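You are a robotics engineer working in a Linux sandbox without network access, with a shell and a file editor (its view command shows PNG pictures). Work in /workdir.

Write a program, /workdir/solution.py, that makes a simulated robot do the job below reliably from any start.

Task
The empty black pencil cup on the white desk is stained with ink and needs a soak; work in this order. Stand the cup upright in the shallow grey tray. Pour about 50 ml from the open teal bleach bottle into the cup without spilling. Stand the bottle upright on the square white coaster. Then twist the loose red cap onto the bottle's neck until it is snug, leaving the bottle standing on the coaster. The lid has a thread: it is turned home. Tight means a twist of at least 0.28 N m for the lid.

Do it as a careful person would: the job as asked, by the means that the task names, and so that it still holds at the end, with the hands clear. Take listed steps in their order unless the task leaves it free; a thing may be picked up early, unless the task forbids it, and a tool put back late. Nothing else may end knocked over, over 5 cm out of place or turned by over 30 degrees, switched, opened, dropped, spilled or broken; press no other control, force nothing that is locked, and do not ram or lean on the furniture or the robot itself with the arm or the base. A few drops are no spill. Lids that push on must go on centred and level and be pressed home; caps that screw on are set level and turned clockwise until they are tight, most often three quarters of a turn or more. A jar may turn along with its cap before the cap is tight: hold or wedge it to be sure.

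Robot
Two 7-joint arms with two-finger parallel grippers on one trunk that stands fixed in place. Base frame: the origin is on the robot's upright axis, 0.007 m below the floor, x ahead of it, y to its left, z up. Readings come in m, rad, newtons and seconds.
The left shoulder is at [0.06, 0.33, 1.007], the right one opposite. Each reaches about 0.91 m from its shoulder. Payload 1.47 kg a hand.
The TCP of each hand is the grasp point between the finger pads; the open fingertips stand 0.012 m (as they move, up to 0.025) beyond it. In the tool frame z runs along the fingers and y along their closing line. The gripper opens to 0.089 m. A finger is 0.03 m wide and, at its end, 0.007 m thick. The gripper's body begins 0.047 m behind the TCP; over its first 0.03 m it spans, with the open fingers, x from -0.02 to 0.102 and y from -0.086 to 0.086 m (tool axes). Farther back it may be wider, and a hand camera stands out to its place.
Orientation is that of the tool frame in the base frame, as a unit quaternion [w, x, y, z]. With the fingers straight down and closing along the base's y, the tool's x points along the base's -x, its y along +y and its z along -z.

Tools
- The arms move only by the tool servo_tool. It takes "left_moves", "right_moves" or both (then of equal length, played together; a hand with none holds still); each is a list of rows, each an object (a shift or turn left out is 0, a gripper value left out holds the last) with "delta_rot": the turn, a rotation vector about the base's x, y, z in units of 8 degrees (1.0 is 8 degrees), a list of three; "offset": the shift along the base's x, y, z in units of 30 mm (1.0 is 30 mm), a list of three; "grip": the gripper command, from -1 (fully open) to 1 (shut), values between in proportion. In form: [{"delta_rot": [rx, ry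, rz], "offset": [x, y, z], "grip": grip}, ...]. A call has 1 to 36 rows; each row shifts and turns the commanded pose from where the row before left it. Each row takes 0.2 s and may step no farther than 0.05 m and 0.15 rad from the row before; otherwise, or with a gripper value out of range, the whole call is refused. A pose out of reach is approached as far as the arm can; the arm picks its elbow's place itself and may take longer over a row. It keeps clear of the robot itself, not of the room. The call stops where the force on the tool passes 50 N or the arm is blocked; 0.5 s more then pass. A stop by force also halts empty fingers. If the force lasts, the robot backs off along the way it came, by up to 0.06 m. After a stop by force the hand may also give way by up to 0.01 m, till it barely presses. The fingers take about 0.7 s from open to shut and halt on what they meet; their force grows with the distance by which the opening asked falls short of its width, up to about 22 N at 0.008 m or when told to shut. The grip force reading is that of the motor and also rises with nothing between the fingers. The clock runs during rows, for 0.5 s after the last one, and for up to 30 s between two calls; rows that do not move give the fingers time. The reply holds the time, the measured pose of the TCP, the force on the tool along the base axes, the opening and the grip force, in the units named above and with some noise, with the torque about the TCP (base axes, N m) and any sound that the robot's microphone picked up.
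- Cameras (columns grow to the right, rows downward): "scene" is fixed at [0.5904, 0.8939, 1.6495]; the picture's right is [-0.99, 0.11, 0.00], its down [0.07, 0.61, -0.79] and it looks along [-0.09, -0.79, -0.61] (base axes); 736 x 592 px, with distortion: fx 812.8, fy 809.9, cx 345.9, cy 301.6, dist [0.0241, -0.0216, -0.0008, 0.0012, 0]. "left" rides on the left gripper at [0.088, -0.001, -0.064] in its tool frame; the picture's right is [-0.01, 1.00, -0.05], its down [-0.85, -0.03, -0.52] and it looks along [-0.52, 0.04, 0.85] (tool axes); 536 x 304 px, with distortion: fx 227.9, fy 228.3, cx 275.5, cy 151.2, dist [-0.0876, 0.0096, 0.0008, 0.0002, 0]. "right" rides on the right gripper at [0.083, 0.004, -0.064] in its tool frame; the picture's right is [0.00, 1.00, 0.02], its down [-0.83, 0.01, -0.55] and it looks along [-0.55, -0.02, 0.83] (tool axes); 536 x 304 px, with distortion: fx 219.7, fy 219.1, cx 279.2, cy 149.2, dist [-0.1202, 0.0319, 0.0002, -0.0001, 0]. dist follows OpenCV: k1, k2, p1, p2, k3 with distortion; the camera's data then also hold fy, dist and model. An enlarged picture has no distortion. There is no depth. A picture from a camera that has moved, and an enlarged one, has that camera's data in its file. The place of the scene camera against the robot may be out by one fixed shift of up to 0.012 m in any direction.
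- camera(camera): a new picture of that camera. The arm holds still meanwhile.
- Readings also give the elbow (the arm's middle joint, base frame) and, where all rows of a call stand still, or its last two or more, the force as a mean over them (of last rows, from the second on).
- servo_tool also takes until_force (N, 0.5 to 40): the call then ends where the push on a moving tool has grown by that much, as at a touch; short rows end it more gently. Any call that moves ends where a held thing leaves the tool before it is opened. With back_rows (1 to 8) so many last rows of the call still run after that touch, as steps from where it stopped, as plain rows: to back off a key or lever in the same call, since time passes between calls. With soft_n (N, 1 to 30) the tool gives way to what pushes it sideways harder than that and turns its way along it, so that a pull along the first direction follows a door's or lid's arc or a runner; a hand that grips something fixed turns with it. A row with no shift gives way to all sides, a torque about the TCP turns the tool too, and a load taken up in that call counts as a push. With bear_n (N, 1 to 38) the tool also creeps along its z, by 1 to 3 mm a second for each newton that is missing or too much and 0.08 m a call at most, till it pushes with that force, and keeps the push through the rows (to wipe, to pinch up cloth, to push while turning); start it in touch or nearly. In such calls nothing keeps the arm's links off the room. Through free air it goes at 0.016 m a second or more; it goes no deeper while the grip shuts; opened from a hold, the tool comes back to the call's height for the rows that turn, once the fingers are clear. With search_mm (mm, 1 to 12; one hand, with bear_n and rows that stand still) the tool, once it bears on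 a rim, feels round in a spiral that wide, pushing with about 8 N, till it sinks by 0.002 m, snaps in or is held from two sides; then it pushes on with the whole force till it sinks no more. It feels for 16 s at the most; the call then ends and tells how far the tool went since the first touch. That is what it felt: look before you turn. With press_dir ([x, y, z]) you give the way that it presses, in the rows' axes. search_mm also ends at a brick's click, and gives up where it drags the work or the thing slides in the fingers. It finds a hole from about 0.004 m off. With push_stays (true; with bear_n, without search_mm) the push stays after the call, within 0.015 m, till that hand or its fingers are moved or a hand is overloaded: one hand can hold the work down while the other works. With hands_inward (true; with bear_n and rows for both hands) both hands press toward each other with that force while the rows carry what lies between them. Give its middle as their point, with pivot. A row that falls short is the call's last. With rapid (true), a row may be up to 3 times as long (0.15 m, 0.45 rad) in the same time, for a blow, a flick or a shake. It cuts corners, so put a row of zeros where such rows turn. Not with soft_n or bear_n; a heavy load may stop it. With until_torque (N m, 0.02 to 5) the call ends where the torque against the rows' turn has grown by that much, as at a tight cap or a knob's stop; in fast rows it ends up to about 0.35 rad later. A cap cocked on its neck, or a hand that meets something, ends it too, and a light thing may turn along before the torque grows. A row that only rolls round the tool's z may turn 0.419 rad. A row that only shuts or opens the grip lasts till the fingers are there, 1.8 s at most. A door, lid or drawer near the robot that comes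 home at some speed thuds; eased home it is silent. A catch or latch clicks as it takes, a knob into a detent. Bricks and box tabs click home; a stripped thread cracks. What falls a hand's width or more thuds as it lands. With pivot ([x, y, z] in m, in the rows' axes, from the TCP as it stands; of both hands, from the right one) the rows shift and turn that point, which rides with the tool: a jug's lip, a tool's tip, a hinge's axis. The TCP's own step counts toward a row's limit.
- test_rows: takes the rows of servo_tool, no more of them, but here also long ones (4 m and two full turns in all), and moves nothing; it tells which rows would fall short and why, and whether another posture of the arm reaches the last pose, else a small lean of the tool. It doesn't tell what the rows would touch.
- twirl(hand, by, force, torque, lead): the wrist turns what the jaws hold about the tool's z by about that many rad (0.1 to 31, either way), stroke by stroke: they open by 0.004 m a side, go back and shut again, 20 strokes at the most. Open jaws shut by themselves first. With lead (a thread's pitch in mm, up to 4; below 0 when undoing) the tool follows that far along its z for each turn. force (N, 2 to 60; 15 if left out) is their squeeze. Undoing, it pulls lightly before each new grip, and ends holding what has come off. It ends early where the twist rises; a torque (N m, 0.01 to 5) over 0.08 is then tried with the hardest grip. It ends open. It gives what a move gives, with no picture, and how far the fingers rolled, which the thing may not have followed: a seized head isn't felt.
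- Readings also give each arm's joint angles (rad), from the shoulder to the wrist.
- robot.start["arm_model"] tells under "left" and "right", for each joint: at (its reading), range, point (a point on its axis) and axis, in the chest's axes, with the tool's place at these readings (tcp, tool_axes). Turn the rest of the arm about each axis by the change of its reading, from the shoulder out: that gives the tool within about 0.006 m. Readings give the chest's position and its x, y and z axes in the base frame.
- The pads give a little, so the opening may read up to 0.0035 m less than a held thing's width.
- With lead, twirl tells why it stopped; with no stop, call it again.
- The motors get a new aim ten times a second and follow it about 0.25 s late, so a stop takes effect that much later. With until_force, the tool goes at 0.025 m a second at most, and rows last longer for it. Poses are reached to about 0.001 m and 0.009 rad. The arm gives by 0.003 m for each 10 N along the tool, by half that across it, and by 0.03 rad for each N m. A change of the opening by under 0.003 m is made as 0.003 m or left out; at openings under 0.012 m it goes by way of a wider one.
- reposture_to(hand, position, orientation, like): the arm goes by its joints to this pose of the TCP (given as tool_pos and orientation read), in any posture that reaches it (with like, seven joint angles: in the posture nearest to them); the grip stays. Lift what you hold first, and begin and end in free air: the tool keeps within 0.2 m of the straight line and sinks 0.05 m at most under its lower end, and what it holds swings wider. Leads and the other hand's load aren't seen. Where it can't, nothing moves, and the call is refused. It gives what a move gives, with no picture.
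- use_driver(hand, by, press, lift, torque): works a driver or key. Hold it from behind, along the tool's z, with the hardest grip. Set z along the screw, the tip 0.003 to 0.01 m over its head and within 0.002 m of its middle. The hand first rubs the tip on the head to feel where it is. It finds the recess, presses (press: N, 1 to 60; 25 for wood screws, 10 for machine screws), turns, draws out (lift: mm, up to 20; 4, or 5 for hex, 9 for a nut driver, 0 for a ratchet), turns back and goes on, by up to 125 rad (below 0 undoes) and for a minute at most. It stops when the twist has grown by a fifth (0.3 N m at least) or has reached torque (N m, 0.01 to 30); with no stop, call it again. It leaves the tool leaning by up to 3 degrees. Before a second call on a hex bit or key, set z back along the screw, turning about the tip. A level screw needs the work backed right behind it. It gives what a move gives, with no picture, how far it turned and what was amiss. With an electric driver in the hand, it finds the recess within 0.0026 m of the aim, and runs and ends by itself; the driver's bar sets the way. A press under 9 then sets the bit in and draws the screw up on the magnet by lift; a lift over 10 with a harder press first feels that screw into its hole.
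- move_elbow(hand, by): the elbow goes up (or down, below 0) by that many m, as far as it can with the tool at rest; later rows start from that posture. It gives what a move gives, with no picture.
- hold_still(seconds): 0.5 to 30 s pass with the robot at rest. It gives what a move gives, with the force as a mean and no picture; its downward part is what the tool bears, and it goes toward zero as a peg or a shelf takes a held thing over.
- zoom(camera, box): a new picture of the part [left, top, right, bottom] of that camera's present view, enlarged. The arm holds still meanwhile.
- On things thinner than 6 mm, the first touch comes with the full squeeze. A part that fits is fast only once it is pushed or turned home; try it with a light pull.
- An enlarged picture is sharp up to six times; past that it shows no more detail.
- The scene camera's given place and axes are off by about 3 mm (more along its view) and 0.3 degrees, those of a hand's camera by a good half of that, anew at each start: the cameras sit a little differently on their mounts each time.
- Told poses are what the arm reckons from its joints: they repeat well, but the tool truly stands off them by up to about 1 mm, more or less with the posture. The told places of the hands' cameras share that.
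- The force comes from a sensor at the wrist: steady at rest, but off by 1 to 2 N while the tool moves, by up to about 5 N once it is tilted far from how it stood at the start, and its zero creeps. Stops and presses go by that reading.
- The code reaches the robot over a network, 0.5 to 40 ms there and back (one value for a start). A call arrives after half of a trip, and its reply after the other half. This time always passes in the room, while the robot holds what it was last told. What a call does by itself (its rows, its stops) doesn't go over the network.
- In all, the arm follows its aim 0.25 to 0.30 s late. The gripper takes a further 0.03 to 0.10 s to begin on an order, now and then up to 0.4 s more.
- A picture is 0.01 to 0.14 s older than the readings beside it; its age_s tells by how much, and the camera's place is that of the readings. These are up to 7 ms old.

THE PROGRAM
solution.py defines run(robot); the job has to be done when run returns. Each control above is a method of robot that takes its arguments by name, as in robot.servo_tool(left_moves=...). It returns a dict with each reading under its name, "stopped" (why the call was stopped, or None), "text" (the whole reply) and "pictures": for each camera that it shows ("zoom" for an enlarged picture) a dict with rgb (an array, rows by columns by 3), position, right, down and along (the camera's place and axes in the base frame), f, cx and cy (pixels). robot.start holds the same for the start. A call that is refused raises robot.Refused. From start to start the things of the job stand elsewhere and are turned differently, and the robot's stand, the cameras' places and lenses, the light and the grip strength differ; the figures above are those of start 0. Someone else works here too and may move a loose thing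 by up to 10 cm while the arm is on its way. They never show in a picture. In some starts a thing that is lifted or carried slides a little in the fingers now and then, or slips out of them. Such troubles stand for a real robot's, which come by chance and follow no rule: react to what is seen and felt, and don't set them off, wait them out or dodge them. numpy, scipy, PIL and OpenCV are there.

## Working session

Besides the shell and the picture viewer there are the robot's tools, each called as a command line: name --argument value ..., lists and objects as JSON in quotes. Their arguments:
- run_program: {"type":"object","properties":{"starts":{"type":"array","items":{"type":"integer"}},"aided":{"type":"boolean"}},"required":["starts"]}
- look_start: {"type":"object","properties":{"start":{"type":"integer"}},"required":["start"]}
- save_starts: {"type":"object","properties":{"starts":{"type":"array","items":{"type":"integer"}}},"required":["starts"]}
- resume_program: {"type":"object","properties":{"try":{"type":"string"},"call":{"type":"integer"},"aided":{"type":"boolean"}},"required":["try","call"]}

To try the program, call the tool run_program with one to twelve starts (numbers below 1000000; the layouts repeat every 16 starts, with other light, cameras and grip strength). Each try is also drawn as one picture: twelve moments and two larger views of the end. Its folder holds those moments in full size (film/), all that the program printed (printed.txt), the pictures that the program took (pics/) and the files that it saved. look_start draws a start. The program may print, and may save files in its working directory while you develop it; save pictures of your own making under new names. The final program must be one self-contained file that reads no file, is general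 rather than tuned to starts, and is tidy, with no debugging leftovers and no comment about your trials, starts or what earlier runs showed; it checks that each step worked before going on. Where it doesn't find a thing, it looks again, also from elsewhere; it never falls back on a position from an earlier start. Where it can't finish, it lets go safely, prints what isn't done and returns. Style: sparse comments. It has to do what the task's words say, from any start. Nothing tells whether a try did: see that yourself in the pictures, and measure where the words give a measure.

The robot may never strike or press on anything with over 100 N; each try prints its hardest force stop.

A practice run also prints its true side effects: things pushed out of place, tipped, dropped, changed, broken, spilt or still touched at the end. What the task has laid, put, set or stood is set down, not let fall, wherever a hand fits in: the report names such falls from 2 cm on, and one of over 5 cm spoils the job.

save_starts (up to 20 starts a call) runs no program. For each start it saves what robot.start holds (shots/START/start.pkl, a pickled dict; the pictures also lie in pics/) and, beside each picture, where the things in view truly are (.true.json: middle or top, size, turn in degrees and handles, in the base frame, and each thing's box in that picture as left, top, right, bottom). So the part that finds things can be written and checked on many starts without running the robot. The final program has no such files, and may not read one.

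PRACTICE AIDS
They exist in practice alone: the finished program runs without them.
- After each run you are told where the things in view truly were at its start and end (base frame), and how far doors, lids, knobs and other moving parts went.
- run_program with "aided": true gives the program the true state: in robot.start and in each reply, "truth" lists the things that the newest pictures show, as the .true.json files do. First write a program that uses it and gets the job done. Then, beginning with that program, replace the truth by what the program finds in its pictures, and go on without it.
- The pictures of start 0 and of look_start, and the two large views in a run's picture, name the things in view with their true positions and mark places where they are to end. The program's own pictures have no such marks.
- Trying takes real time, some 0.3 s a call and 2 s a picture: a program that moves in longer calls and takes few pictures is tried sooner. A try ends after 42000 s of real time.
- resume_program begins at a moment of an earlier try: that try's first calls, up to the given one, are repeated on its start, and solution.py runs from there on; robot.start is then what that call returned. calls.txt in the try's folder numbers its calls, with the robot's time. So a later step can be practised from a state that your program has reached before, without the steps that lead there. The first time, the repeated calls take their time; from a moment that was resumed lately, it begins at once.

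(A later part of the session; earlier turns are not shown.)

View /tmp/h.png

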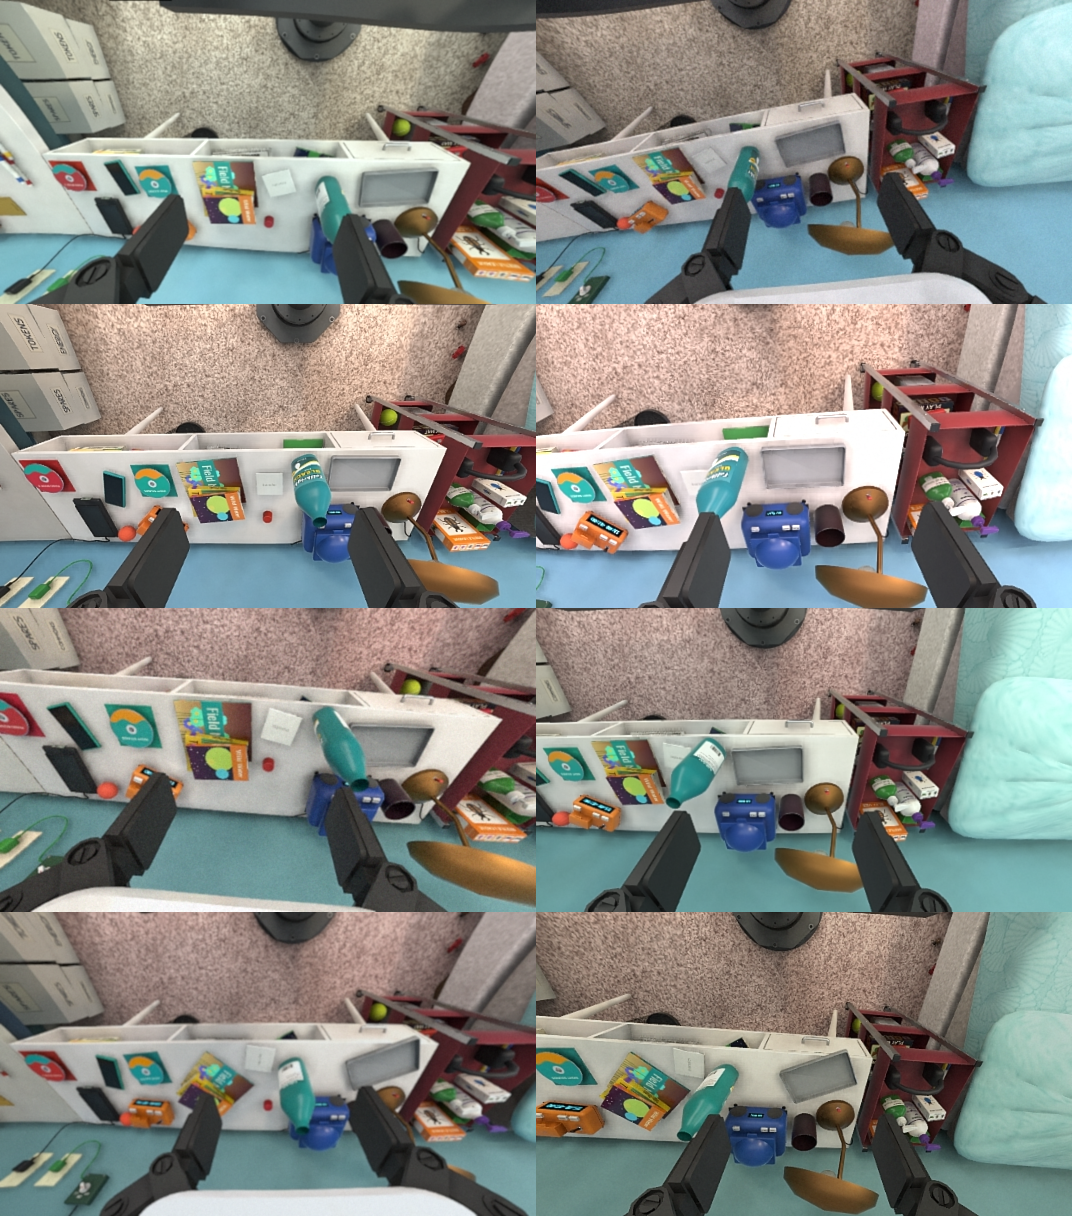

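```bash
mkdir -p /workdir/dev && cd /workdir/dev && cat > base.py <<'EOF'
import math
import numpy as np
import cv2
from scipy.spatial.transform import Rotation as Rot

UP = np.array([0.0, 0.0, 1.0])


def unit(v):
    v = np.asarray(v, float)
    return v / np.linalg.norm(v)


def quat_to_mat(q):
    return Rot.from_quat([q[1], q[2], q[3], q[0]]).as_matrix()


def mat_to_quat(R):
    x, y, z, w = Rot.from_matrix(R).as_quat()
    return [float(w), float(x), float(y), float(z)]


def turn(v):
    return Rot.from_rotvec(v).as_matrix()


def rotvec(R):
    return Rot.from_matrix(R).as_rotvec()


def tool_frame(heading, lean, roll=0.0):
    """Fingers lean from straight down toward heading; roll 0 has the camera on top / in front."""
    return turn([0, 0, heading]) @ turn([0, math.pi - lean, 0]) @ turn([0, 0, math.pi + roll])


class Kin:
    def __init__(self, start, hand):
        m = start["arm_model"][hand]
        C = np.array(start["chest axes"], float).T
        c = np.array(start["chest position"], float)
        self.at = np.array(m["at"])
        self.lo, self.hi = np.array(m["range"]).T
        self.point = np.array(m["point"]) @ C.T + c
        self.axis = np.array([unit(a) for a in m["axis"]]) @ C.T
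        self.tcp = C @ np.array(m["tcp"]) + c
        self.R = Rot.from_matrix(C @ np.array(m["tool_axes"]).T).as_matrix()

    def fk(self, q):
        R, t = np.eye(3), np.zeros(3)
        pts, axs = [], []
        steps = Rot.from_rotvec(self.axis * (q - self.at)[:, None]).as_matrix()
        for p, a, S in zip(self.point, self.axis, steps):
            pts.append(R @ p + t)
            axs.append(R @ a)
            t = t + R @ (p - S @ p)
            R = R @ S
        return R @ self.tcp + t, R @ self.R, np.array(pts), np.array(axs)

    def ik(self, pos, R, q, margin=0.08, iters=80):
        q = np.clip(np.array(q, float), self.lo + margin, self.hi - margin)
        for _ in range(iters):
            p, Rq, pts, axs = self.fk(q)
            e = np.r_[pos - p, 0.3 * rotvec(R @ Rq.T)]
            if np.linalg.norm(e) < 2e-4:
                return q
            J = np.vstack([np.cross(axs, p - pts).T, 0.3 * axs.T])
            dq = J.T @ np.linalg.solve(J @ J.T + 1e-4 * np.eye(6), e)
            dq *= min(1.0, 0.3 / np.abs(dq).max())
            q = np.clip(q + dq, self.lo + margin, self.hi - margin)
        return None
EOF
cat > t1.py <<'EOF'
from base import *
import pickle
np.set_printoptions(precision=3,suppress=True,linewidth=160)
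s=pickle.load(open('../shots/1/start.pkl','rb'))
print(tool_frame(0,0), tool_frame(0,math.pi/2), tool_frame(0,0,math.pi))
for i in range(16):
    s=pickle.load(open(f'../shots/{i}/start.pkl','rb'))
    print(i,s['left_joint angles'],s['right_joint angles'], s['left_orientation'], s['right_orientation'])
    for h in ('left','right'):
        p=s['pictures'][h]; R=quat_to_mat(s[h+'_orientation'])
        print('     ',h,R.T@(p['position']-s[h+'_tool_pos']),R.T@p['along'],R.T@p['right'],p['f'],p['rgb'].shape, s['pictures']['scene']['rgb'].shape,s['pictures']['scene']['f'])
EOF
python3 t1.py
```

```text
[[ 1.  0.  0.]
 [ 0. -1.  0.]
 [ 0.  0. -1.]] [[-0. -0.  1.]
 [ 0. -1.  0.]
 [ 1.  0.  0.]] [[-1. -0.  0.]
 [-0.  1.  0.]
 [-0. -0. -1.]]
0 [-0.431, -0.159, -0.255, 1.503, -0.04, 1.792, 2.449] [1.15, -0.407, -0.435, 1.775, -0.169, 1.738, -2.423] [0.0, 0.0, 1.0, 0.0] [0.0, 0.001, 1.0, 0.0]
      left [ 0.087 -0.002 -0.065] [-0.521  0.036  0.853] [-0.009  0.999 -0.048] 227.9 (304, 536, 3) (592, 736, 3) 812.8
      right [ 0.082  0.004 -0.065] [-0.554 -0.019  0.832] [0.001 1.    0.023] 219.7 (304, 536, 3) (592, 736, 3) 812.8
1 [0.997, -0.536, -0.344, 1.827, -0.178, 1.819, -2.489] [1.206, -0.445, -0.471, 1.794, -0.199, 1.744, -2.403] [0.001, 0.0, 1.0, 0.0] [0.0, 0.0, 1.0, 0.001]
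      left [ 0.091 -0.002 -0.069] [-0.579 -0.01   0.816] [-0.082  0.996 -0.046] 182.3 (304, 536, 3) (592, 736, 3) 555.8
      right [ 0.083  0.006 -0.069] [-0.448 -0.037  0.893] [0.074 0.994 0.078] 187.1 (304, 536, 3) (592, 736, 3) 555.8
2 [0.949, -0.312, -0.312, 1.496, -0.103, 1.943, -2.527] [0.881, -0.204, -0.243, 1.438, -0.051, 1.899, -2.515] [0.001, 0.0, 1.0, 0.0] [0.0, 0.0, 1.0, 0.001]
      left [ 0.089 -0.005 -0.068] [-0.539 -0.034  0.841] [-0.063  0.998 -0.001] 244.5 (304, 536, 3) (592, 736, 3) 707.0
      right [ 0.082  0.004 -0.065] [-0.452 -0.008  0.892] [-0.004  1.     0.006] 196.9 (304, 536, 3) (592, 736, 3) 707.0
3 [1.026, -0.442, -0.358, 1.789, -0.152, 1.766, -2.47] [1.086, -0.419, -0.394, 1.738, -0.162, 1.792, -2.452] [0.0, 0.0, 1.0, -0.001] [0.0, 0.002, 1.0, -0.001]
      left [ 0.087  0.001 -0.066] [-0.488 -0.068  0.87 ] [-0.015  0.997  0.069] 166.9 (304, 536, 3) (592, 736, 3) 545.7
      right [ 0.087  0.001 -0.068] [-0.577  0.045  0.816] [-0.059  0.994 -0.097] 204.4 (304, 536, 3) (592, 736, 3) 545.7
4 [0.89, -0.229, -0.241, 1.531, -0.056, 1.831, -2.499] [1.023, -0.354, -0.342, 1.836, -0.117, 1.639, -2.449] [0.0, -0.001, 1.0, 0.0] [0.0, 0.0, 1.0, 0.0]
      left [ 0.092 -0.005 -0.067] [-0.459  0.006  0.889] [-0.058  0.998 -0.037] 182.3 (304, 536, 3) (592, 736, 3) 692.5
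      right [ 0.083  0.006 -0.069] [-0.506 -0.002  0.863] [-0.     1.     0.003] 179.7 (304, 536, 3) (592, 736, 3) 692.5
5 [1.124, -0.267, -0.421, 1.548, -0.112, 1.836, -2.454] [1.517, -0.611, -0.84, 1.745, -0.456, 1.81, -2.478] [0.0, 0.0, 1.0, 0.0] [-0.001, 0.0, 1.0, 0.0]
      left [ 0.087  0.005 -0.065] [-0.486  0.028  0.873] [ 0.021  1.    -0.021] 191.3 (304, 536, 3) (592, 736, 3) 568.8
      right [ 0.086  0.006 -0.071] [-0.558 -0.001  0.83 ] [0.064 0.997 0.044] 199.9 (304, 536, 3) (592, 736, 3) 568.8
6 [-0.888, -0.185, 0.265, 1.578, 0.049, 1.742, 2.525] [1.236, -0.459, -0.48, 1.662, -0.216, 1.887, -2.412] [0.0, -0.001, 1.0, 0.0] [0.0, -0.001, 1.0, 0.0]
      left [ 0.091  0.003 -0.07 ] [-0.476 -0.055  0.877] [0.056 0.994 0.093] 187.8 (304, 536, 3) (592, 736, 3) 477.3
      right [ 0.092  0.002 -0.069] [-0.585  0.011  0.811] [ 0.011  1.    -0.006] 219.9 (304, 536, 3) (592, 736, 3) 477.3
7 [1.009, -0.382, -0.349, 1.602, -0.136, 1.897, -2.501] [1.054, -0.307, -0.365, 1.662, -0.11, 1.77, -2.459] [0.001, -0.001, 1.0, 0.001] [-0.001, 0.0, 1.0, -0.001]
      left [ 0.085  0.005 -0.067] [-0.463 -0.058  0.885] [-0.017  0.998  0.057] 188.1 (304, 536, 3) (592, 736, 3) 610.5
      right [ 0.092 -0.003 -0.071] [-0.516 -0.027  0.856] [-0.047  0.999  0.003] 211.2 (304, 536, 3) (592, 736, 3) 610.5
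8 [0.867, -0.216, -0.22, 1.52, -0.049, 1.834, -2.501] [1.134, -0.559, -0.428, 1.927, -0.225, 1.73, -2.414] [0.0, -0.001, 1.0, 0.001] [0.0, -0.001, 1.0, -0.001]
      left [ 0.084 -0.006 -0.07 ] [-0.498  0.05   0.866] [-0.007  0.998 -0.062] 167.3 (304, 536, 3) (592, 736, 3) 641.6
      right [ 0.084  0.005 -0.071] [-0.475  0.018  0.88 ] [-0.053  0.997 -0.049] 246.8 (304, 536, 3) (592, 736, 3) 641.6
9 [0.62, -0.321, -0.061, 1.667, -0.021, 1.794, -2.583] [1.157, -0.415, -0.442, 1.847, -0.175, 1.674, -2.41] [0.001, -0.001, 1.0, 0.0] [0.0, -0.001, 1.0, 0.0]
      left [ 0.093 -0.002 -0.072] [-0.482  0.047  0.875] [ 0.028  0.999 -0.038] 195.0 (304, 536, 3) (592, 736, 3) 603.5
      right [ 0.084 -0.006 -0.07 ] [-0.561 -0.064  0.825] [-0.077  0.997  0.024] 175.1 (304, 536, 3) (592, 736, 3) 603.5
10 [0.895, -0.208, -0.232, 1.552, -0.049, 1.791, -2.484] [1.218, -0.337, -0.487, 1.524, -0.162, 1.911, -2.442] [0.001, 0.0, 1.0, 0.0] [0.001, 0.0, 1.0, 0.002]
      left [ 0.084 -0.004 -0.067] [-0.488 -0.008  0.873] [-0.086  0.996 -0.039] 199.2 (304, 536, 3) (592, 736, 3) 677.2
      right [ 0.084 -0.004 -0.067] [-0.445  0.037  0.895] [-0.061  0.995 -0.072] 216.0 (304, 536, 3) (592, 736, 3) 677.2
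11 [1.119, -0.288, -0.419, 1.552, -0.12, 1.85, -2.459] [1.129, -0.515, -0.431, 1.955, -0.208, 1.662, -2.412] [0.0, 0.0, 1.0, -0.001] [0.0, 0.001, 1.0, 0.0]
      left [ 0.083  0.005 -0.068] [-0.487  0.052  0.872] [-0.04   0.996 -0.082] 185.4 (304, 536, 3) (592, 736, 3) 619.6
      right [ 0.092 -0.004 -0.069] [-0.551 -0.002  0.835] [0.075 0.996 0.051] 193.0 (304, 536, 3) (592, 736, 3) 619.6
12 [1.199, -0.595, -0.459, 1.895, -0.258, 1.782, -2.386] [0.611, -0.136, 0.028, 1.456, 0.003, 1.82, -2.503] [0.001, 0.0, 1.0, 0.0] [0.0, -0.001, 1.0, 0.0]
      left [ 0.083 -0.001 -0.068] [-0.539 -0.061  0.84 ] [0.034 0.995 0.095] 179.6 (304, 536, 3) (592, 736, 3) 794.6
      right [ 0.09   0.004 -0.069] [-0.583  0.059  0.81 ] [ 0.02   0.998 -0.057] 199.8 (304, 536, 3) (592, 736, 3) 794.6
13 [0.899, -0.408, -0.274, 1.735, -0.11, 1.799, -2.52] [1.059, -0.258, -0.379, 1.501, -0.099, 1.88, -2.48] [0.0, -0.001, 1.0, -0.001] [0.0, -0.001, 1.0, 0.0]
      left [ 0.089  0.005 -0.071] [-0.454 -0.042  0.89 ] [-0.051  0.998  0.022] 198.4 (304, 536, 3) (592, 736, 3) 622.5
      right [ 0.081 -0.002 -0.065] [-0.509 -0.02   0.86 ] [-0.039  0.999  0.   ] 268.5 (304, 536, 3) (592, 736, 3) 622.5
14 [0.909, -0.248, -0.241, 1.67, -0.059, 1.712, -2.473] [1.216, -0.377, -0.48, 1.532, -0.183, 1.939, -2.445] [0.0, 0.0, 1.0, 0.0] [0.001, -0.001, 1.0, 0.001]
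      left [ 0.091  0.004 -0.068] [-0.452 -0.056  0.89 ] [-0.093  0.996  0.015] 206.5 (304, 536, 3) (592, 736, 3) 810.6
      right [ 0.092  0.004 -0.069] [-0.539 -0.066  0.84 ] [-0.062  0.997  0.039] 173.3 (304, 536, 3) (592, 736, 3) 810.6
15 [0.89, -0.253, -0.25, 1.539, -0.065, 1.848, -2.51] [1.206, -0.545, -0.463, 1.824, -0.241, 1.808, -2.395] [0.0, 0.0, 1.0, 0.0] [0.0, 0.001, 1.0, -0.001]
      left [ 0.084  0.004 -0.068] [-0.556  0.002  0.831] [-0.048  0.998 -0.034] 179.1 (304, 536, 3) (592, 736, 3) 576.6
      right [ 0.087  0.005 -0.07 ] [-0.552 -0.061  0.831] [-0.102  0.995  0.005] 230.8 (304, 536, 3) (592, 736, 3) 576.6
```

```bash
cd /workdir/dev && cat > hand0.py <<'EOF'

class Hand:
    def __init__(self, robot, name):
        self.robot, self.name = robot, name
        self.kin = Kin(robot.start, name)
        self.read(robot.start)
        pic = robot.start["pictures"][name]
        self.cam_R = self.R.T @ np.array([pic["right"], pic["down"], pic["along"]]).T
        self.cam_p = self.R.T @ (pic["position"] - self.p)

    def read(self, r):
        n = self.name
        self.last = r
        self.p = np.array(r[n + "_tool_pos"], float)
        self.R = quat_to_mat(r[n + "_orientation"])
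        self.q = np.array(r[n + "_joint angles"], float)
        self.force = np.array(r[n + "_wrist_force"], float)
        self.torque = np.array(r[n + "_torque"], float)
        self.opening = r[n + "_opening"]
        return r

    def servo(self, rows, **kw):
        return self.read(self.robot.servo_tool(**{self.name + "_moves": rows}, **kw))

    def go(self, p=None, R=None, step=0.04, astep=0.13, **kw):
        p = self.p if p is None else np.asarray(p, float)
        R = self.R if R is None else R
        d, w = p - self.p, rotvec(R @ self.R.T)
        n = max(1, math.ceil(np.linalg.norm(d) / step), math.ceil(np.linalg.norm(w) / astep))
        rows = [{"offset": (d / n / 0.03).tolist(), "delta_rot": (np.degrees(w) / n / 8).tolist()}] * n
        for i in range(0, n, 36):
            r = self.servo(rows[i:i + 36], **kw)
            if r["stopped"]:
                print("stopped", r["stopped"])
                break
        return r

    def grip(self, width):
        return self.servo([{"grip": float(np.clip(1 - 2 * width / 0.089, -1, 1))}])

    def repose(self, p, R, like=None):
        kw = {} if like is None else {"like": [float(a) for a in like]}
        return self.read(self.robot.reposture_to(hand=self.name, position=[float(a) for a in p], orientation=mat_to_quat(R), **kw))

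    def view_pose(self, eye, target, top=UP):
        a = unit(np.subtract(target, eye))
        r = unit(np.cross(a, top))
        Rc = np.array([r, np.cross(a, r), a]).T
        R = Rot.from_matrix(Rc @ self.cam_R.T).as_matrix()
        return np.asarray(eye) - R @ self.cam_p, R

    def picture(self):
        return self.robot.camera(camera=self.name)["pictures"][self.name]


def cam_axes(pic):
    return np.array([pic["right"], pic["down"], pic["along"]], float)


def project(pic, pts):
    c = (np.asarray(pts, float) - pic["position"]) @ cam_axes(pic).T
    z = np.maximum(c[..., 2], 1e-3)
    x, y = c[..., 0] / z, c[..., 1] / z
    if pic.get("dist") is not None:
        k1, k2, p1, p2, k3 = pic["dist"]
        r2 = np.minimum(x * x + y * y, 4.0)
        s = 1 + r2 * (k1 + r2 * (k2 + r2 * k3))
        x, y = (x * s + 2 * p1 * x * y + p2 * (r2 + 2 * x * x), y * s + p1 * (r2 + 2 * y * y) + 2 * p2 * x * y)
    return np.stack([pic["cx"] + pic["f"] * x, pic["cy"] + pic.get("fy", pic["f"]) * y], -1)


def rays(pic, px):
    px = np.asarray(px, float)
    xd = (px[..., 0] - pic["cx"]) / pic["f"]
    yd = (px[..., 1] - pic["cy"]) / pic.get("fy", pic["f"])
    x, y = xd, yd
    if pic.get("dist") is not None:
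        k1, k2, p1, p2, k3 = pic["dist"]
        for _ in range(15):
            r2 = np.minimum(x * x + y * y, 4.0)
            s = 1 + r2 * (k1 + r2 * (k2 + r2 * k3))
            x, y = ((xd - 2 * p1 * x * y - p2 * (r2 + 2 * x * x)) / s, (yd - p1 * (r2 + 2 * y * y) - 2 * p2 * x * y) / s)
    return np.stack([x, y, np.ones_like(x)], -1) @ cam_axes(pic)


def on_plane(pic, px, z):
    d = rays(pic, px)
    return pic["position"] + d * ((z - pic["position"][2]) / d[..., 2:3])


def zoom_on(robot, name, pic, centre, half):
    u, v = project(pic, centre)
    s = half * pic["f"] / ((np.asarray(centre) - pic["position"]) @ pic["along"])
    h, w = pic["rgb"].shape[:2]
    box = [int(max(0, u - s)), int(max(0, v - s)), int(min(w, u + s)), int(min(h, v + s))]
    return robot.zoom(camera=name, box=box)["pictures"]["zoom"]
EOF
cat > ex1.py <<'EOF'

def run(robot):
    np.set_printoptions(precision=4, suppress=True, linewidth=160)
    T = {t["name"]: t for t in robot.start["truth"]} if isinstance(robot.start["truth"], list) else robot.start["truth"]
    print(robot.start["truth"])
    L, Rh = Hand(robot, "left"), Hand(robot, "right")
    cup = np.array([0.768, 0.247, 0.793]); bot = np.array([0.614, 0.012, 0.877])
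    def look(h, eye, tgt, top=UP, zooms=(), first=False):
        p, R = h.view_pose(eye, tgt, top)
        r = h.repose(p, R) if first else h.go(p, R)
        print(h.name, r["clock"], p, h.p - p, rotvec(h.R @ R.T), h.q, h.force, h.torque, list(r.keys()) if first else "", list(r.get("pictures", {})))
        pic = h.picture()
        for c, s in zooms:
            z = zoom_on(robot, h.name, pic, c, s)
            print({k: (v.shape if k == "rgb" else v) for k, v in z.items()})
        return r
    r = look(L, (0.42, 0.25, 1.15), cup + [0, 0, 0.12], zooms=[(cup + [0, 0, 0.1], 0.25)], first=True)
    print(r["text"])
    r = look(L, (0.45, 0.25, 0.95), cup + [0, 0, 0.1], zooms=[(cup + [0, 0, 0.1], 0.25), (cup, 0.09)])
    print(r["text"])
    look(L, (0.50, 0.50, 0.98), cup + [0, 0, 0.1], zooms=[(cup + [0, 0, 0.1], 0.25)])
    look(L, (0.42, 0.30, 1.0), bot + [0, 0, 0.0], zooms=[(bot, 0.16), (bot + [0, 0, 0.11], 0.04)])
    look(L, (0.42, 0.40, 1.2), cup)
    look(Rh, (0.42, -0.1, 1.3), bot, top=[1, 0, 0], first=True)
    look(Rh, (0.614, 0.012, 1.25), bot + [0.001, 0, 0], top=[1, 0, 0], zooms=[(bot + [0, 0, 0.05], 0.07)])
    look(Rh, (0.68, -0.15, 1.2), (0.70, -0.15, 0.745), top=[1, 0, 0], zooms=[((0.7, -0.15, 0.745), 0.15)])
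    look(Rh, (0.62, -0.22, 0.98), (0.76, -0.17, 0.745), top=[1, 0, 0], zooms=[((0.75, -0.17, 0.745), 0.06)])
    look(Rh, (0.5, -0.25, 1.03), bot + [0, 0, 0.03], zooms=[(bot, 0.16), (bot + [0, 0, 0.11], 0.04)])
    for i in range(6):
        r = robot.hold_still(seconds=2)
        print(r["clock"], r["left_wrist_force"], r["left_torque"], r["right_wrist_force"], r["right_torque"])
    print(r["text"])
EOF
cat base.py hand0.py ex1.py > ../solution.py
```

```text
(no output)
```

run_program --starts '[1]' --aided true

```text
start 1: the program ran to its end; ended at 39 s after 37 calls; force stops 0; side effects: none; picture: runs/002_start1/film.png
truly, at the start (base frame, m): pencil cup middle [0.768, 0.247, 0.793], turned -76.0 degrees; stone tray middle [0.589, 0.226, 0.755], turned 101.0 degrees; bleach bottle middle [0.614, 0.012, 0.877], turned 174.0 degrees; transfer coaster middle [0.619, -0.139, 0.749], turned -67.0 degrees
truly, at the end (base frame, m): pencil cup middle [0.768, 0.247, 0.793], turned -76.0 degrees; stone tray middle [0.589, 0.226, 0.755], turned 101.0 degrees; bleach bottle middle [0.614, 0.012, 0.877], turned 174.0 degrees; transfer coaster middle [0.619, -0.139, 0.749], turned -67.0 degrees; book middle [0.648, -0.311, 0.749], turned -83.0 degrees; book middle [0.727, -0.294, 0.779], turned -81.0 degrees; book middle [0.718, -0.304, 0.763], turned -91.0 degrees; desk lamp middle [0.733, 0.309, 0.905], turned -85.0 degrees; cd player stop button middle [0.732, 0.033, 0.849], slid to -0.0 (shut 0.0, open 0.003); lid middle [0.78, -0.16, 0.759], turned -28.0 degrees; desk lamp power switch middle [0.675, 0.349, 0.779], turned to -0.0 degrees (shut 0.0, open 50.0); cd player play button middle [0.722, 0.143, 0.849], slid to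 -0.0 (shut 0.0, open 0.003); cd player skip button middle [0.724, 0.117, 0.849], slid to -0.0 (shut 0.0, open 0.003); cd player lid middle [0.809, 0.09, 0.875], turned to -0.0 degrees (shut 0.0, open 85.0); desk drawer middle [0.653, 0.254, 0.633], slid to 0.0 (shut 0.0, open 0.3); cd player middle [0.796, 0.089, 0.802], turned -85.0 degrees
truly, parts that move: cd player play button slides from 0 (shut) to 3 (open) mm: -0 at the start, -0 to -0 on the way, -0 at the end; cd player skip button slides from 0 (shut) to 3 (open) mm: -0 at the start, -0 to -0 on the way, -0 at the end; desk lamp power switch turns from 0 (shut) to 50 (open) degrees: -0 at the start, -0 to -0 on the way, -0 at the end; cd player stop button slides from 0 (shut) to 3 (open) mm: -0 at the start, -0 to -0 on the way, -0 at the end; cd player lid turns from 0 (shut) to 85 (open) degrees: -0 at the start, -0 to -0 on the way, -0 at the end; soap dispenser pump slides from 0 (shut) to 13 (open) mm: -0 at the start, -0 to -0 on the way, -0 at the end; desk drawer slides from 0 (shut) to 300 (open) mm: 0 at the start, 0 to 0 on the way, 0 at the end; shampoo pump bottle pump slides from 0 (shut) to 13 (open) mm: -0 at the start, -0 to -0 on the way, -0 at the end
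'f': 453.8, 'cx': 267.8, 'cy': 155.1, 'age_s': 0.09, 'rgb': (306, 536, 3)}
right 21.2 [ 0.6327 -0.1913  0.8762] [0.     0.0003 0.0006] [ 0.0001  0.0031 -0.0005] [-2.135 -0.531  2.409  2.419  0.079 -0.607  0.663] [-1.1 -2.1 -1.1] [ 0.14 -0.22  0.23]  []
{'position': array([ 0.6209, -0.2202,  0.9801]), 'right': array([-0.0033, -0.9783, -0.2072]), 'down': array([-0.8659,  0.1064, -0.4889]), 'along': array([ 0.5003,  0.1777, -0.8474]), 'f': 693.7, 'cx': 271.4, 'cy': 133.7, 'age_s': 0.076, 'rgb': (306, 536, 3)}
right 23.8 [ 0.5236 -0.1795  0.9511] [ 0.0113 -0.0002 -0.0075] [-0.0212  0.0719 -0.1101] [-3.058 -0.717  2.885  2.304 -1.063 -1.651  0.33 ] [ 1.4 -1.9 -3.1] [ 0.33 -0.27  0.3 ]  []
{'position': array([ 0.5097, -0.2454,  1.026 ]), 'right': array([ 0.8655, -0.4978, -0.0563]), 'down': array([-0.2651, -0.3596, -0.8947]), 'along': array([ 0.4251,  0.7892, -0.4431]), 'f': 285.7, 'cx': 297.7, 'cy': 140.6, 'age_s': 0.082, 'rgb': (306, 536, 3)}
{'position': array([ 0.5097, -0.2454,  1.026 ]), 'right': array([ 0.8655, -0.4978, -0.0563]), 'down': array([-0.2651, -0.3596, -0.8947]), 'along': array([ 0.4251,  0.7893, -0.4431]), 'f': 965.7, 'cx': 403.2, 'cy': 470.5, 'age_s': 0.069, 'rgb': (306, 536, 3)}
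26.4 [-0.3, -0.1, 1.6] [0.13, 0.33, -0.1] [1.3, -1.9, -3.1] [0.34, -0.27, 0.29]
28.9 [-0.3, 0.0, 1.6] [0.13, 0.33, -0.1] [1.4, -1.9, -3.0] [0.32, -0.27, 0.3]
31.4 [-0.2, -0.1, 1.6] [0.13, 0.33, -0.1] [1.4, -1.9, -3.0] [0.33, -0.27, 0.29]
34.0 [-0.3, -0.1, 1.5] [0.13, 0.33, -0.09] [1.4, -1.9, -3.1] [0.33, -0.27, 0.3]
36.5 [-0.3, 0.0, 1.6] [0.13, 0.34, -0.1] [1.4, -1.9, -3.2] [0.35, -0.28, 0.31]
39.0 [-0.3, -0.1, 1.5] [0.12, 0.32, -0.09] [1.3, -1.9, -3.0] [0.33, -0.27, 0.29]
clock: 39.0
left_tool_pos: [0.4636, 0.2728, 0.9875]
left_orientation: [0.309, 0.635, -0.203, 0.679]
left_wrist_force: [-0.3, -0.1, 1.5]
left_mean force: [-0.35, -0.08, 1.6]
left_torque: [0.12, 0.32, -0.09]
left_opening: 0.0887
left_grasp_force: 0.1
left_joint angles: [-1.569, -1.883, 2.016, 2.948, -2.388, 2.079, -1.129]
left_elbow: [0.1069, 0.0579, 0.8949]
right_tool_pos: [0.535, -0.1796, 0.9435]
right_orientation: [-0.37, 0.646, 0.29, 0.602]
right_wrist_force: [1.3, -1.9, -3.0]
right_mean force: [1.4, -1.9, -3.07]
right_torque: [0.33, -0.27, 0.29]
right_opening: 0.0887
right_grasp_force: 0.1
right_joint angles: [-3.056, -0.719, 2.885, 2.302, -1.063, -1.651, 0.33]
right_elbow: [0.2911, -0.3241, 1.194]
chest position: [-0.0, 0.0, 1.0071]
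chest axes: [[1.0, 0.0, 0.0], [0.0, 1.0, 0.0], [0.0, 0.0, 1.0]]
```

```bash
cd /workdir/runs/002_start1; ls . pics film; cut -c1-900 printed.txt | grep -v "^{'position" | head -60; head -5 calls.txt; cat pics/*zoom.json | head -c 1500
```

```text
.:
calls.txt
film
film.png
pics
printed.txt
solution.py

film:
00_0s.png
01_5s.png
02_5s.png
03_11s.png
04_17s.png
05_24s.png
06_24s.png
07_29s.png
08_34s.png
09_39s.png
10_39s.png
11_39s.png

pics:
000_left.json
000_left.png
000_right.json
000_right.png
000_scene.json
000_scene.png
002_left.json
002_left.png
003_zoom.json
003_zoom.png
006_left.json
006_left.png
007_zoom.json
007_zoom.png
008_zoom.json
008_zoom.png
010_left.json
010_left.png
011_zoom.json
011_zoom.png
013_left.json
013_left.png
014_zoom.json
014_zoom.png
015_zoom.json
015_zoom.png
018_left.json
018_left.png
020_right.json
020_right.png
023_right.json
023_right.png
024_zoom.json
024_zoom.png
026_right.json
026_right.png
027_zoom.json
027_zoom.png
029_right.json
029_right.png
030_zoom.json
030_zoom.png
033_right.json
033_right.png
034_zoom.json
034_zoom.png
035_zoom.json
035_zoom.png
[{'name': 'pencil cup', 'centre': [0.768, 0.247, 0.793], 'size': [0.086, 0.084, 0.095], 'yaw': -76.0, 'tilt': 0, 'foot_top_z': [0.745, 0.84]}, {'name': 'stone tray', 'centre': [0.589, 0.226, 0.755], 'size': [0.22, 0.13, 0.02], 'yaw': 101.0, 'tilt': 0, 'foot_top_z': [0.745, 0.765]}, {'name': 'bleach bottle', 'centre': [0.614, 0.012, 0.877], 'size': [0.088, 0.07, 0.263], 'yaw': 174.0, 'tilt': 0, 'foot_top_z': [0.745, 1.008]}, {'name': 'transfer coaster', 'centre': [0.619, -0.139, 0.749], 'size': [0.09, 0.09, 0.007], 'yaw': -67.0, 'tilt': 0, 'foot_top_z': [0.745, 0.752]}]
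left 3.8 [0.4905 0.2427 1.0603] [-0.0001  0.0004 -0.0004] [ 0.0035 -0.0019 -0.0025] [-0.445 -0.805  0.812  2.779 -2.735  0.522 -2.861] [-1.8  0.7  2.1] [-0.02  0.53 -0.2 ] ['stopped', 'text', 'clock', 'left_tool_pos', 'left_orientation', 'left_wrist_force', 'left_torque', 'left_opening', 'left_grasp_force', 'left_joint angles', 'left_elbow', 'right_tool_pos', 'right_orientation', 'right_wrist_force', 'right_torque', 'right_opening', 'right_grasp_force', 'right_joint angles', 'right_elbow', 'chest position', 'chest axes', 'truth', 'pictures'] []
clock: 3.8
left_tool_pos: [0.4904, 0.2431, 1.0599]
left_orientation: [0.016, 0.699, 0.04, 0.714]
left_wrist_force: [-1.8, 0.7, 2.1]
left_torque: [-0.02, 0.53, -0.2]
left_opening: 0.0887
left_grasp_force: 0.1
left_joint angles: [-0.445, -0.805, 0.812, 2.779, -2.735, 0.522, -2.861]
left_elbow: [-0.0919, 0.2159, 1.2359]
right_tool_pos: [0.3584, -0.1581, 1.1793]
right_orientation: [0.0, -0.001, 1.0, 0.001]
right_wrist_force: [-0.1, 0.0, -0.2]
right_torque: [0.0, -0.01, 0.0]
right_opening: 0.0887
right_grasp_force: 0.0
right_joint angles: [1.206, -0.443, -0.471, 1.794, -0.197, 1.744, -2.403]
right_elbow: [0.0521, -0.4171, 1.2922]
chest position: [-0.0, 0.0, 1.0071]
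chest axes: [[1.0, 0.0, 0.0], [0.0, 1.0, 0.0], [0.0, 0.0, 1.0]]
left 5.3 [0.551  0.2423 0.8969] [-0.0003 -0.0006  0.0002] [-0.006   0.0001  0.0022] [-1.625 -1.07   2.304  2.52  -2.061  1.494 -2.471] [-2.3  1.   2.8] [ 0.01  0.76 -0.27]  []
clock: 5.3
left_tool_pos: [0.5507, 0.2417, 0.8971]
left_orientation: [0.027, 0.535, 0.042, 0.843]
left_wrist_force: [-2.3, 1.0, 2.8]
left_torque: [0.01, 0.76, -0.27]
left_opening: 0.0887
left_grasp_force: 0.0
left_joint angles: [-1.625, -1.07, 2.304, 2.52, -2.061, 1.494, -2.471]
left_elbow: [0.1139, 0.059, 1.1169]
right_tool_pos: [0.3584, -0.158, 1.1793]
right_orientation: [0.0, -0.001, 1.0, 0.001]
right_wrist_force: [-0.2, 0.2, -0.6]
right_torque: [-0.03, -0.03, 0.0]
right_opening: 0.0887
right_grasp_force: 0.1
right_joint angles: [1.206, -0.445, -0.471, 1.794, -0.199, 1.744, -2.403]
right_elbow: [0.0521, -0.4171, 1.2922]
left joints allow a turn about the tool's z of: [0.698, -5.934]
chest position: [-0.0, 0.0, 1.0071]
chest axes: [[1.0, 0.0, 0.0], [0.0, 1.0, 0.0], [0.0, 0.0, 1.0]]
left 7.2 [0.5666 0.4278 0.9215] [ 0.0011 -0.0006 -0.0001] [-0.0004  0.0015 -0.0052] [-2.45  -1.754  2.032  2.265 -2.368  2.396 -1.379] [-0.5  0.1  2.3] [ 0.18  0.47 -0.11]  []
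left 8.9 [0.4653 0.2207 0.9312] [-0.0012  0.0008  0.0003] [ 0.0061 -0.0003  0.0075] [-1.749 -1.573  2.176  2.777 -2.386  2.388 -1.489] [0.1 0.1 2.1] [ 0.19  0.32 -0.19]  []
left 10.5 [0.4623 0.3741 1.097 ] [ 0.0013 -0.101  -0.109 ] [-0.2022 -0.2458 -0.3649] [-1.573 -1.885  2.014  2.948 -2.388  2.08  -1.126] [-0.3 -0.1  1.5] [ 0.12  0.33 -0.09]  []
right 14.7 [ 0.4208 -0.066   1.197 ] [ 0.0002 -0.0005  0.0005] [ 0.0044  0.0026 -0.0003] [-0.185 -0.85   0.698  2.285  0.265  0.717  0.665] [-0.8 -1.6 -1.1] [ 0.14 -0.19  0.16] ['stopped', 'text', 'clock', 'left_tool_pos', 'left_orientation', 'left_wrist_force', 'left_torque', 'left_opening', 'left_grasp_force', 'left_joint angles', 'left_elbow', 'right_tool_pos', 'right_orientation', 'right_wrist_force', 'right_torque', 'right_opening', 'right_grasp_force', 'right_joint angles', 'right_elbow', 'chest position', 'chest axes', 'truth', 'pictures'] []
right 17.1 [0.5711 0.0185 1.1506] [-0.0005 -0.0009 -0.0002] [-0.004  -0.0015  0.0036] [-1.571 -0.485  1.951  1.326  0.164  1.237  0.576] [-1.  -0.8 -0.2] [ 0.09 -0.13  0.06]  []
right 18.7 [ 0.6412 -0.1435  1.0989] [ 0.0003  0.0009 -0.0007] [0.0027 0.0005 0.0024] [-1.627 -0.321  1.85   1.703  0.115  0.88   0.351] [-1.  -0.6 -0.3] [ 0.08 -0.15  0.06]  []
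right 21.2 [ 0.6327 -0.1913  0.8762] [0.     0.0003 0.0006] [ 0.0001  0.0031 -0.0005] [-2.135 -0.531  2.409  2.419  0.079 -0.607  0.663] [-1.1 -2.1 -1.1] [ 0.14 -0.22  0.23]  []
right 23.8 [ 0.5236 -0.1795  0.9511] [ 0.0113 -0.0002 -0.0075] [-0.0212  0.0719 -0.1101] [-3.058 -0.717  2.885  2.304 -1.063 -1.651  0.33 ] [ 1.4 -1.9 -3.1] [ 0.33 -0.27  0.3 ]  []
26.4 [-0.3, -0.1, 1.6] [0.13, 0.33, -0.1] [1.3, -1.9, -3.1] [0.34, -0.27, 0.29]
28.9 [-0.3, 0.0, 1.6] [0.13, 0.33, -0.1] [1.4, -1.9, -3.0] [0.32, -0.27, 0.3]
31.4 [-0.2, -0.1, 1.6] [0.13, 0.33, -0.1] [1.4, -1.9, -3.0] [0.33, -0.27, 0.29]
34.0 [-0.3, -0.1, 1.5] [0.13, 0.33, -0.09] [1.4, -1.9, -3.1] [0.33, -0.27, 0.3]
36.5 [-0.3, 0.0, 1.6] [0.13, 0.34, -0.1] [1.4, -1.9, -3.2] [0.35, -0.28, 0.31]
39.0 [-0.3, -0.1, 1.5] [0.12, 0.32, -0.09] [1.3, -1.9, -3.0] [0.33, -0.27, 0.29]
clock: 39.0
left_tool_pos: [0.4636, 0.2728, 0.9875]
left_orientation: [0.309, 0.635, -0.203, 0.679]
left_wrist_force: [-0.3, -0.1, 1.5]
1 3.8 s reposture_to
2 3.8 s camera
3 3.8 s zoom
4 5.3 s servo_tool
5 5.4 s camera
{"position": [0.4198, 0.2502, 1.1495], "right": [-0.0112, -0.9999, -0.0026], "down": [-0.5638, 0.0085, -0.8258], "along": [0.8258, -0.0077, -0.5639], "f": 250.6, "cx": 268.9, "cy": 143.4, "age_s": 0.084}{"position": [0.4496, 0.2497, 0.95], "right": [-0.0078, -1.0, 0.0057], "down": [-0.1791, -0.0042, -0.9838], "along": [0.9838, -0.0088, -0.179], "f": 182.6, "cx": 268.5, "cy": 153.8, "age_s": 0.07}{"position": [0.4496, 0.2497, 0.95], "right": [-0.0078, -1.0, 0.0056], "down": [-0.1792, -0.0042, -0.9838], "along": [0.9838, -0.0087, -0.1792], "f": 557.6, "cx": 271.6, "cy": -8.6, "age_s": 0.08}{"position": [0.5011, 0.5005, 0.9796], "right": [-0.6879, -0.7258, 0.002], "down": [-0.1694, 0.158, -0.9728], "along": [0.7058, -0.6695, -0.2317], "f":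 216.5, "cx": 268.6, "cy": 153.9, "age_s": 0.065}{"position": [0.4183, 0.2997, 1.001], "right": [-0.8262, -0.5633, -0.0043], "down": [-0.1877, 0.2825, -0.9407], "along": [0.5311, -0.7764, -0.3391], "f": 342.4, "cx": 268.1, "cy": 155.4, "age_s": 0.084}{"position": [0.4183, 0.2997, 1.001], "right": [-0.8263, -0.5632, -0.0044], "down": [-0.1876, 0.2826, -0.9407], "along": [0.531, -0.7765, -0.3392], "f": 1260.0, "cx": 269.1, "cy": 557.0, "age_s": 0.094}{"position": [0.6135, 0.0114, 1.2496], "right": [0.0037, -1.0, 0.0044], "down": [-1.0, -0.0037, -0.0037], "along": [0.0037, -0.0044, -1.0], "f": 702.5, "cx": 275.2, "cy": 154.2, "age_s": 0.07}{"position": [0.6803, -0.1495, 1.1991], "right": [0.0006, -1.0, -0.0002], "down": [-0.9991, -0.0007, -0.043],
```

View /workdir/runs/002_start1/film.png

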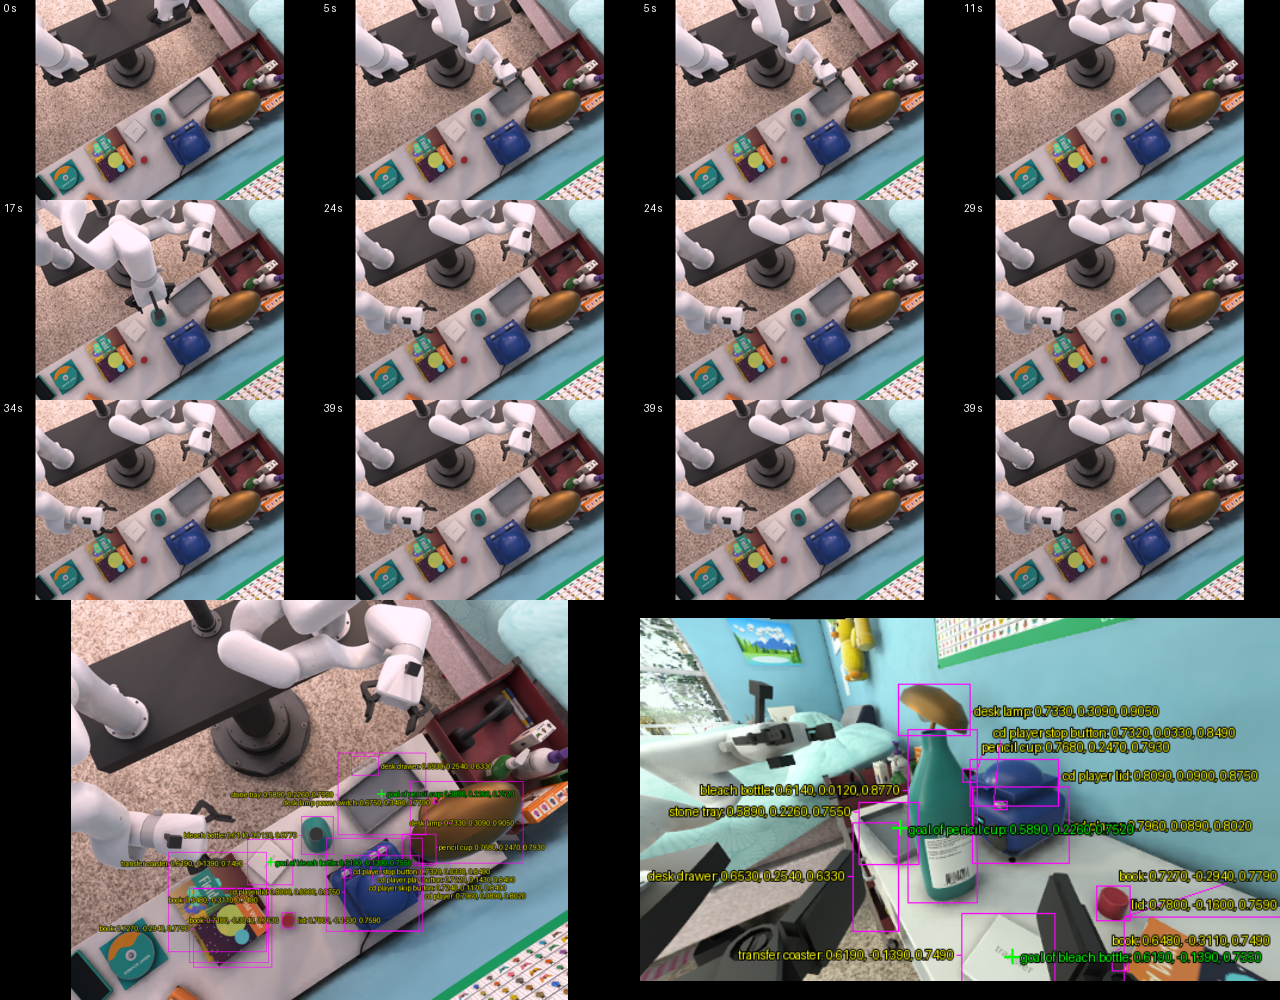

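```bash
cd /workdir/dev; cat > mont.py <<'EOF'
import sys,glob
from PIL import Image, ImageDraw
def mont(files,out,cols=2,scale=1.0):
    ims=[Image.open(f).convert('RGB') for f in files]
    ims=[i.resize((int(i.width*scale),int(i.height*scale)),Image.LANCZOS) for i in ims]
    w=max(i.width for i in ims);h=max(i.height for i in ims)
    W=Image.new('RGB',(w*cols,h*((len(ims)+cols-1)//cols)))
    for k,(i,f) in enumerate(zip(ims,files)):
        ImageDraw.Draw(i).text((2,2),f.split('/')[-1],fill=(255,255,0))
        W.paste(i,((k%cols)*w,(k//cols)*h))
    W.save(out)
if __name__=='__main__':
    run=sys.argv[1]; cols=int(sys.argv[2]); sc=float(sys.argv[3])
    d=glob.glob(f'/workdir/runs/{run}*')[0]
    files=[]
    for n in sys.argv[4:]:
        files+=sorted(glob.glob(f'{d}/pics/{int(n):03d}_*.png')) if n.isdigit() else sorted(glob.glob(f'{d}/{n}'))
    mont(files,'/tmp/m.png',cols,sc)
EOF
python3 mont.py 002 3 1 3 7 8 11 14 15 24 27 30 34 35 29
```

```text
(no output)
```

View /tmp/m.png

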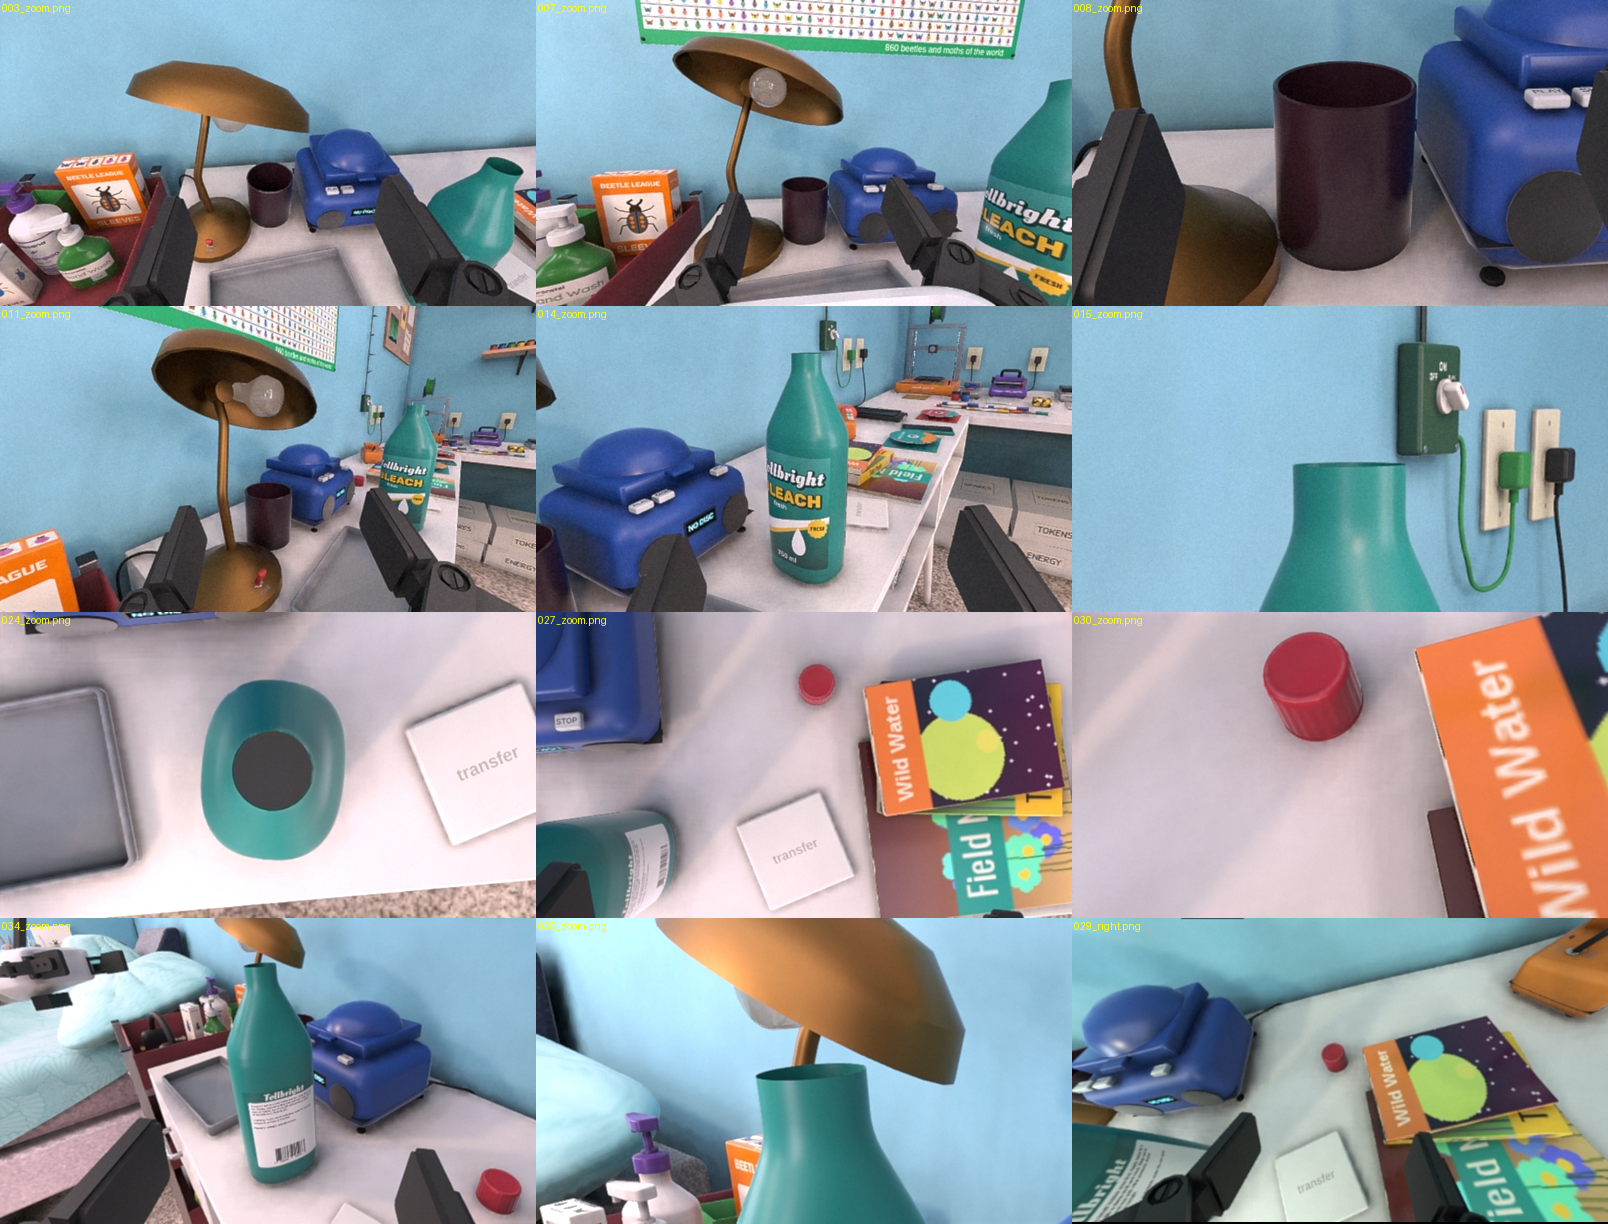

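```bash
cd /workdir/dev && cat > ex2.py <<'EOF'
import json
def run(robot):
    np.set_printoptions(precision=4, suppress=True, linewidth=160)
    T = {}
    def upd(r):
        for t in r.get("truth") or []:
            T[t["name"] + (str(t["size"]) if t["name"] == "book" else "")] = t
    upd(robot.start)
    L, Rh = Hand(robot, "left"), Hand(robot, "right")
    cup = np.array(T["pencil cup"]["centre"]); bot = np.array(T["bleach bottle"]["centre"])
    def look(h, eye, tgt, top=UP, like=None):
        p, R = h.view_pose(eye, tgt, top)
        r = h.repose(p, R, like)
        print(h.name, r["clock"], h.q)
        r = robot.camera(camera=h.name); upd(r)
    look(Rh, (0.56, -0.18, 1.25), (0.68, -0.15, 0.75), top=[1, 0, 0], like=[0, -0.5, 0.3, 1.8, 0.2, 1.0, 0.5])
    look(L, (0.50, cup[1], 1.22), (0.68, cup[1], 0.75), top=[1, 0, 0], like=[0, -0.5, 0.0, 1.8, 0.0, 1.0, 0.0])
    look(L, (cup[0] - 0.25, cup[1], 0.99), cup + [0, 0, 0.06], like=L.q)
    json.dump(T, open("truth.json", "w"))
EOF
cat base.py hand0.py ex2.py > ../solution.py
```

```text
(no output)
```

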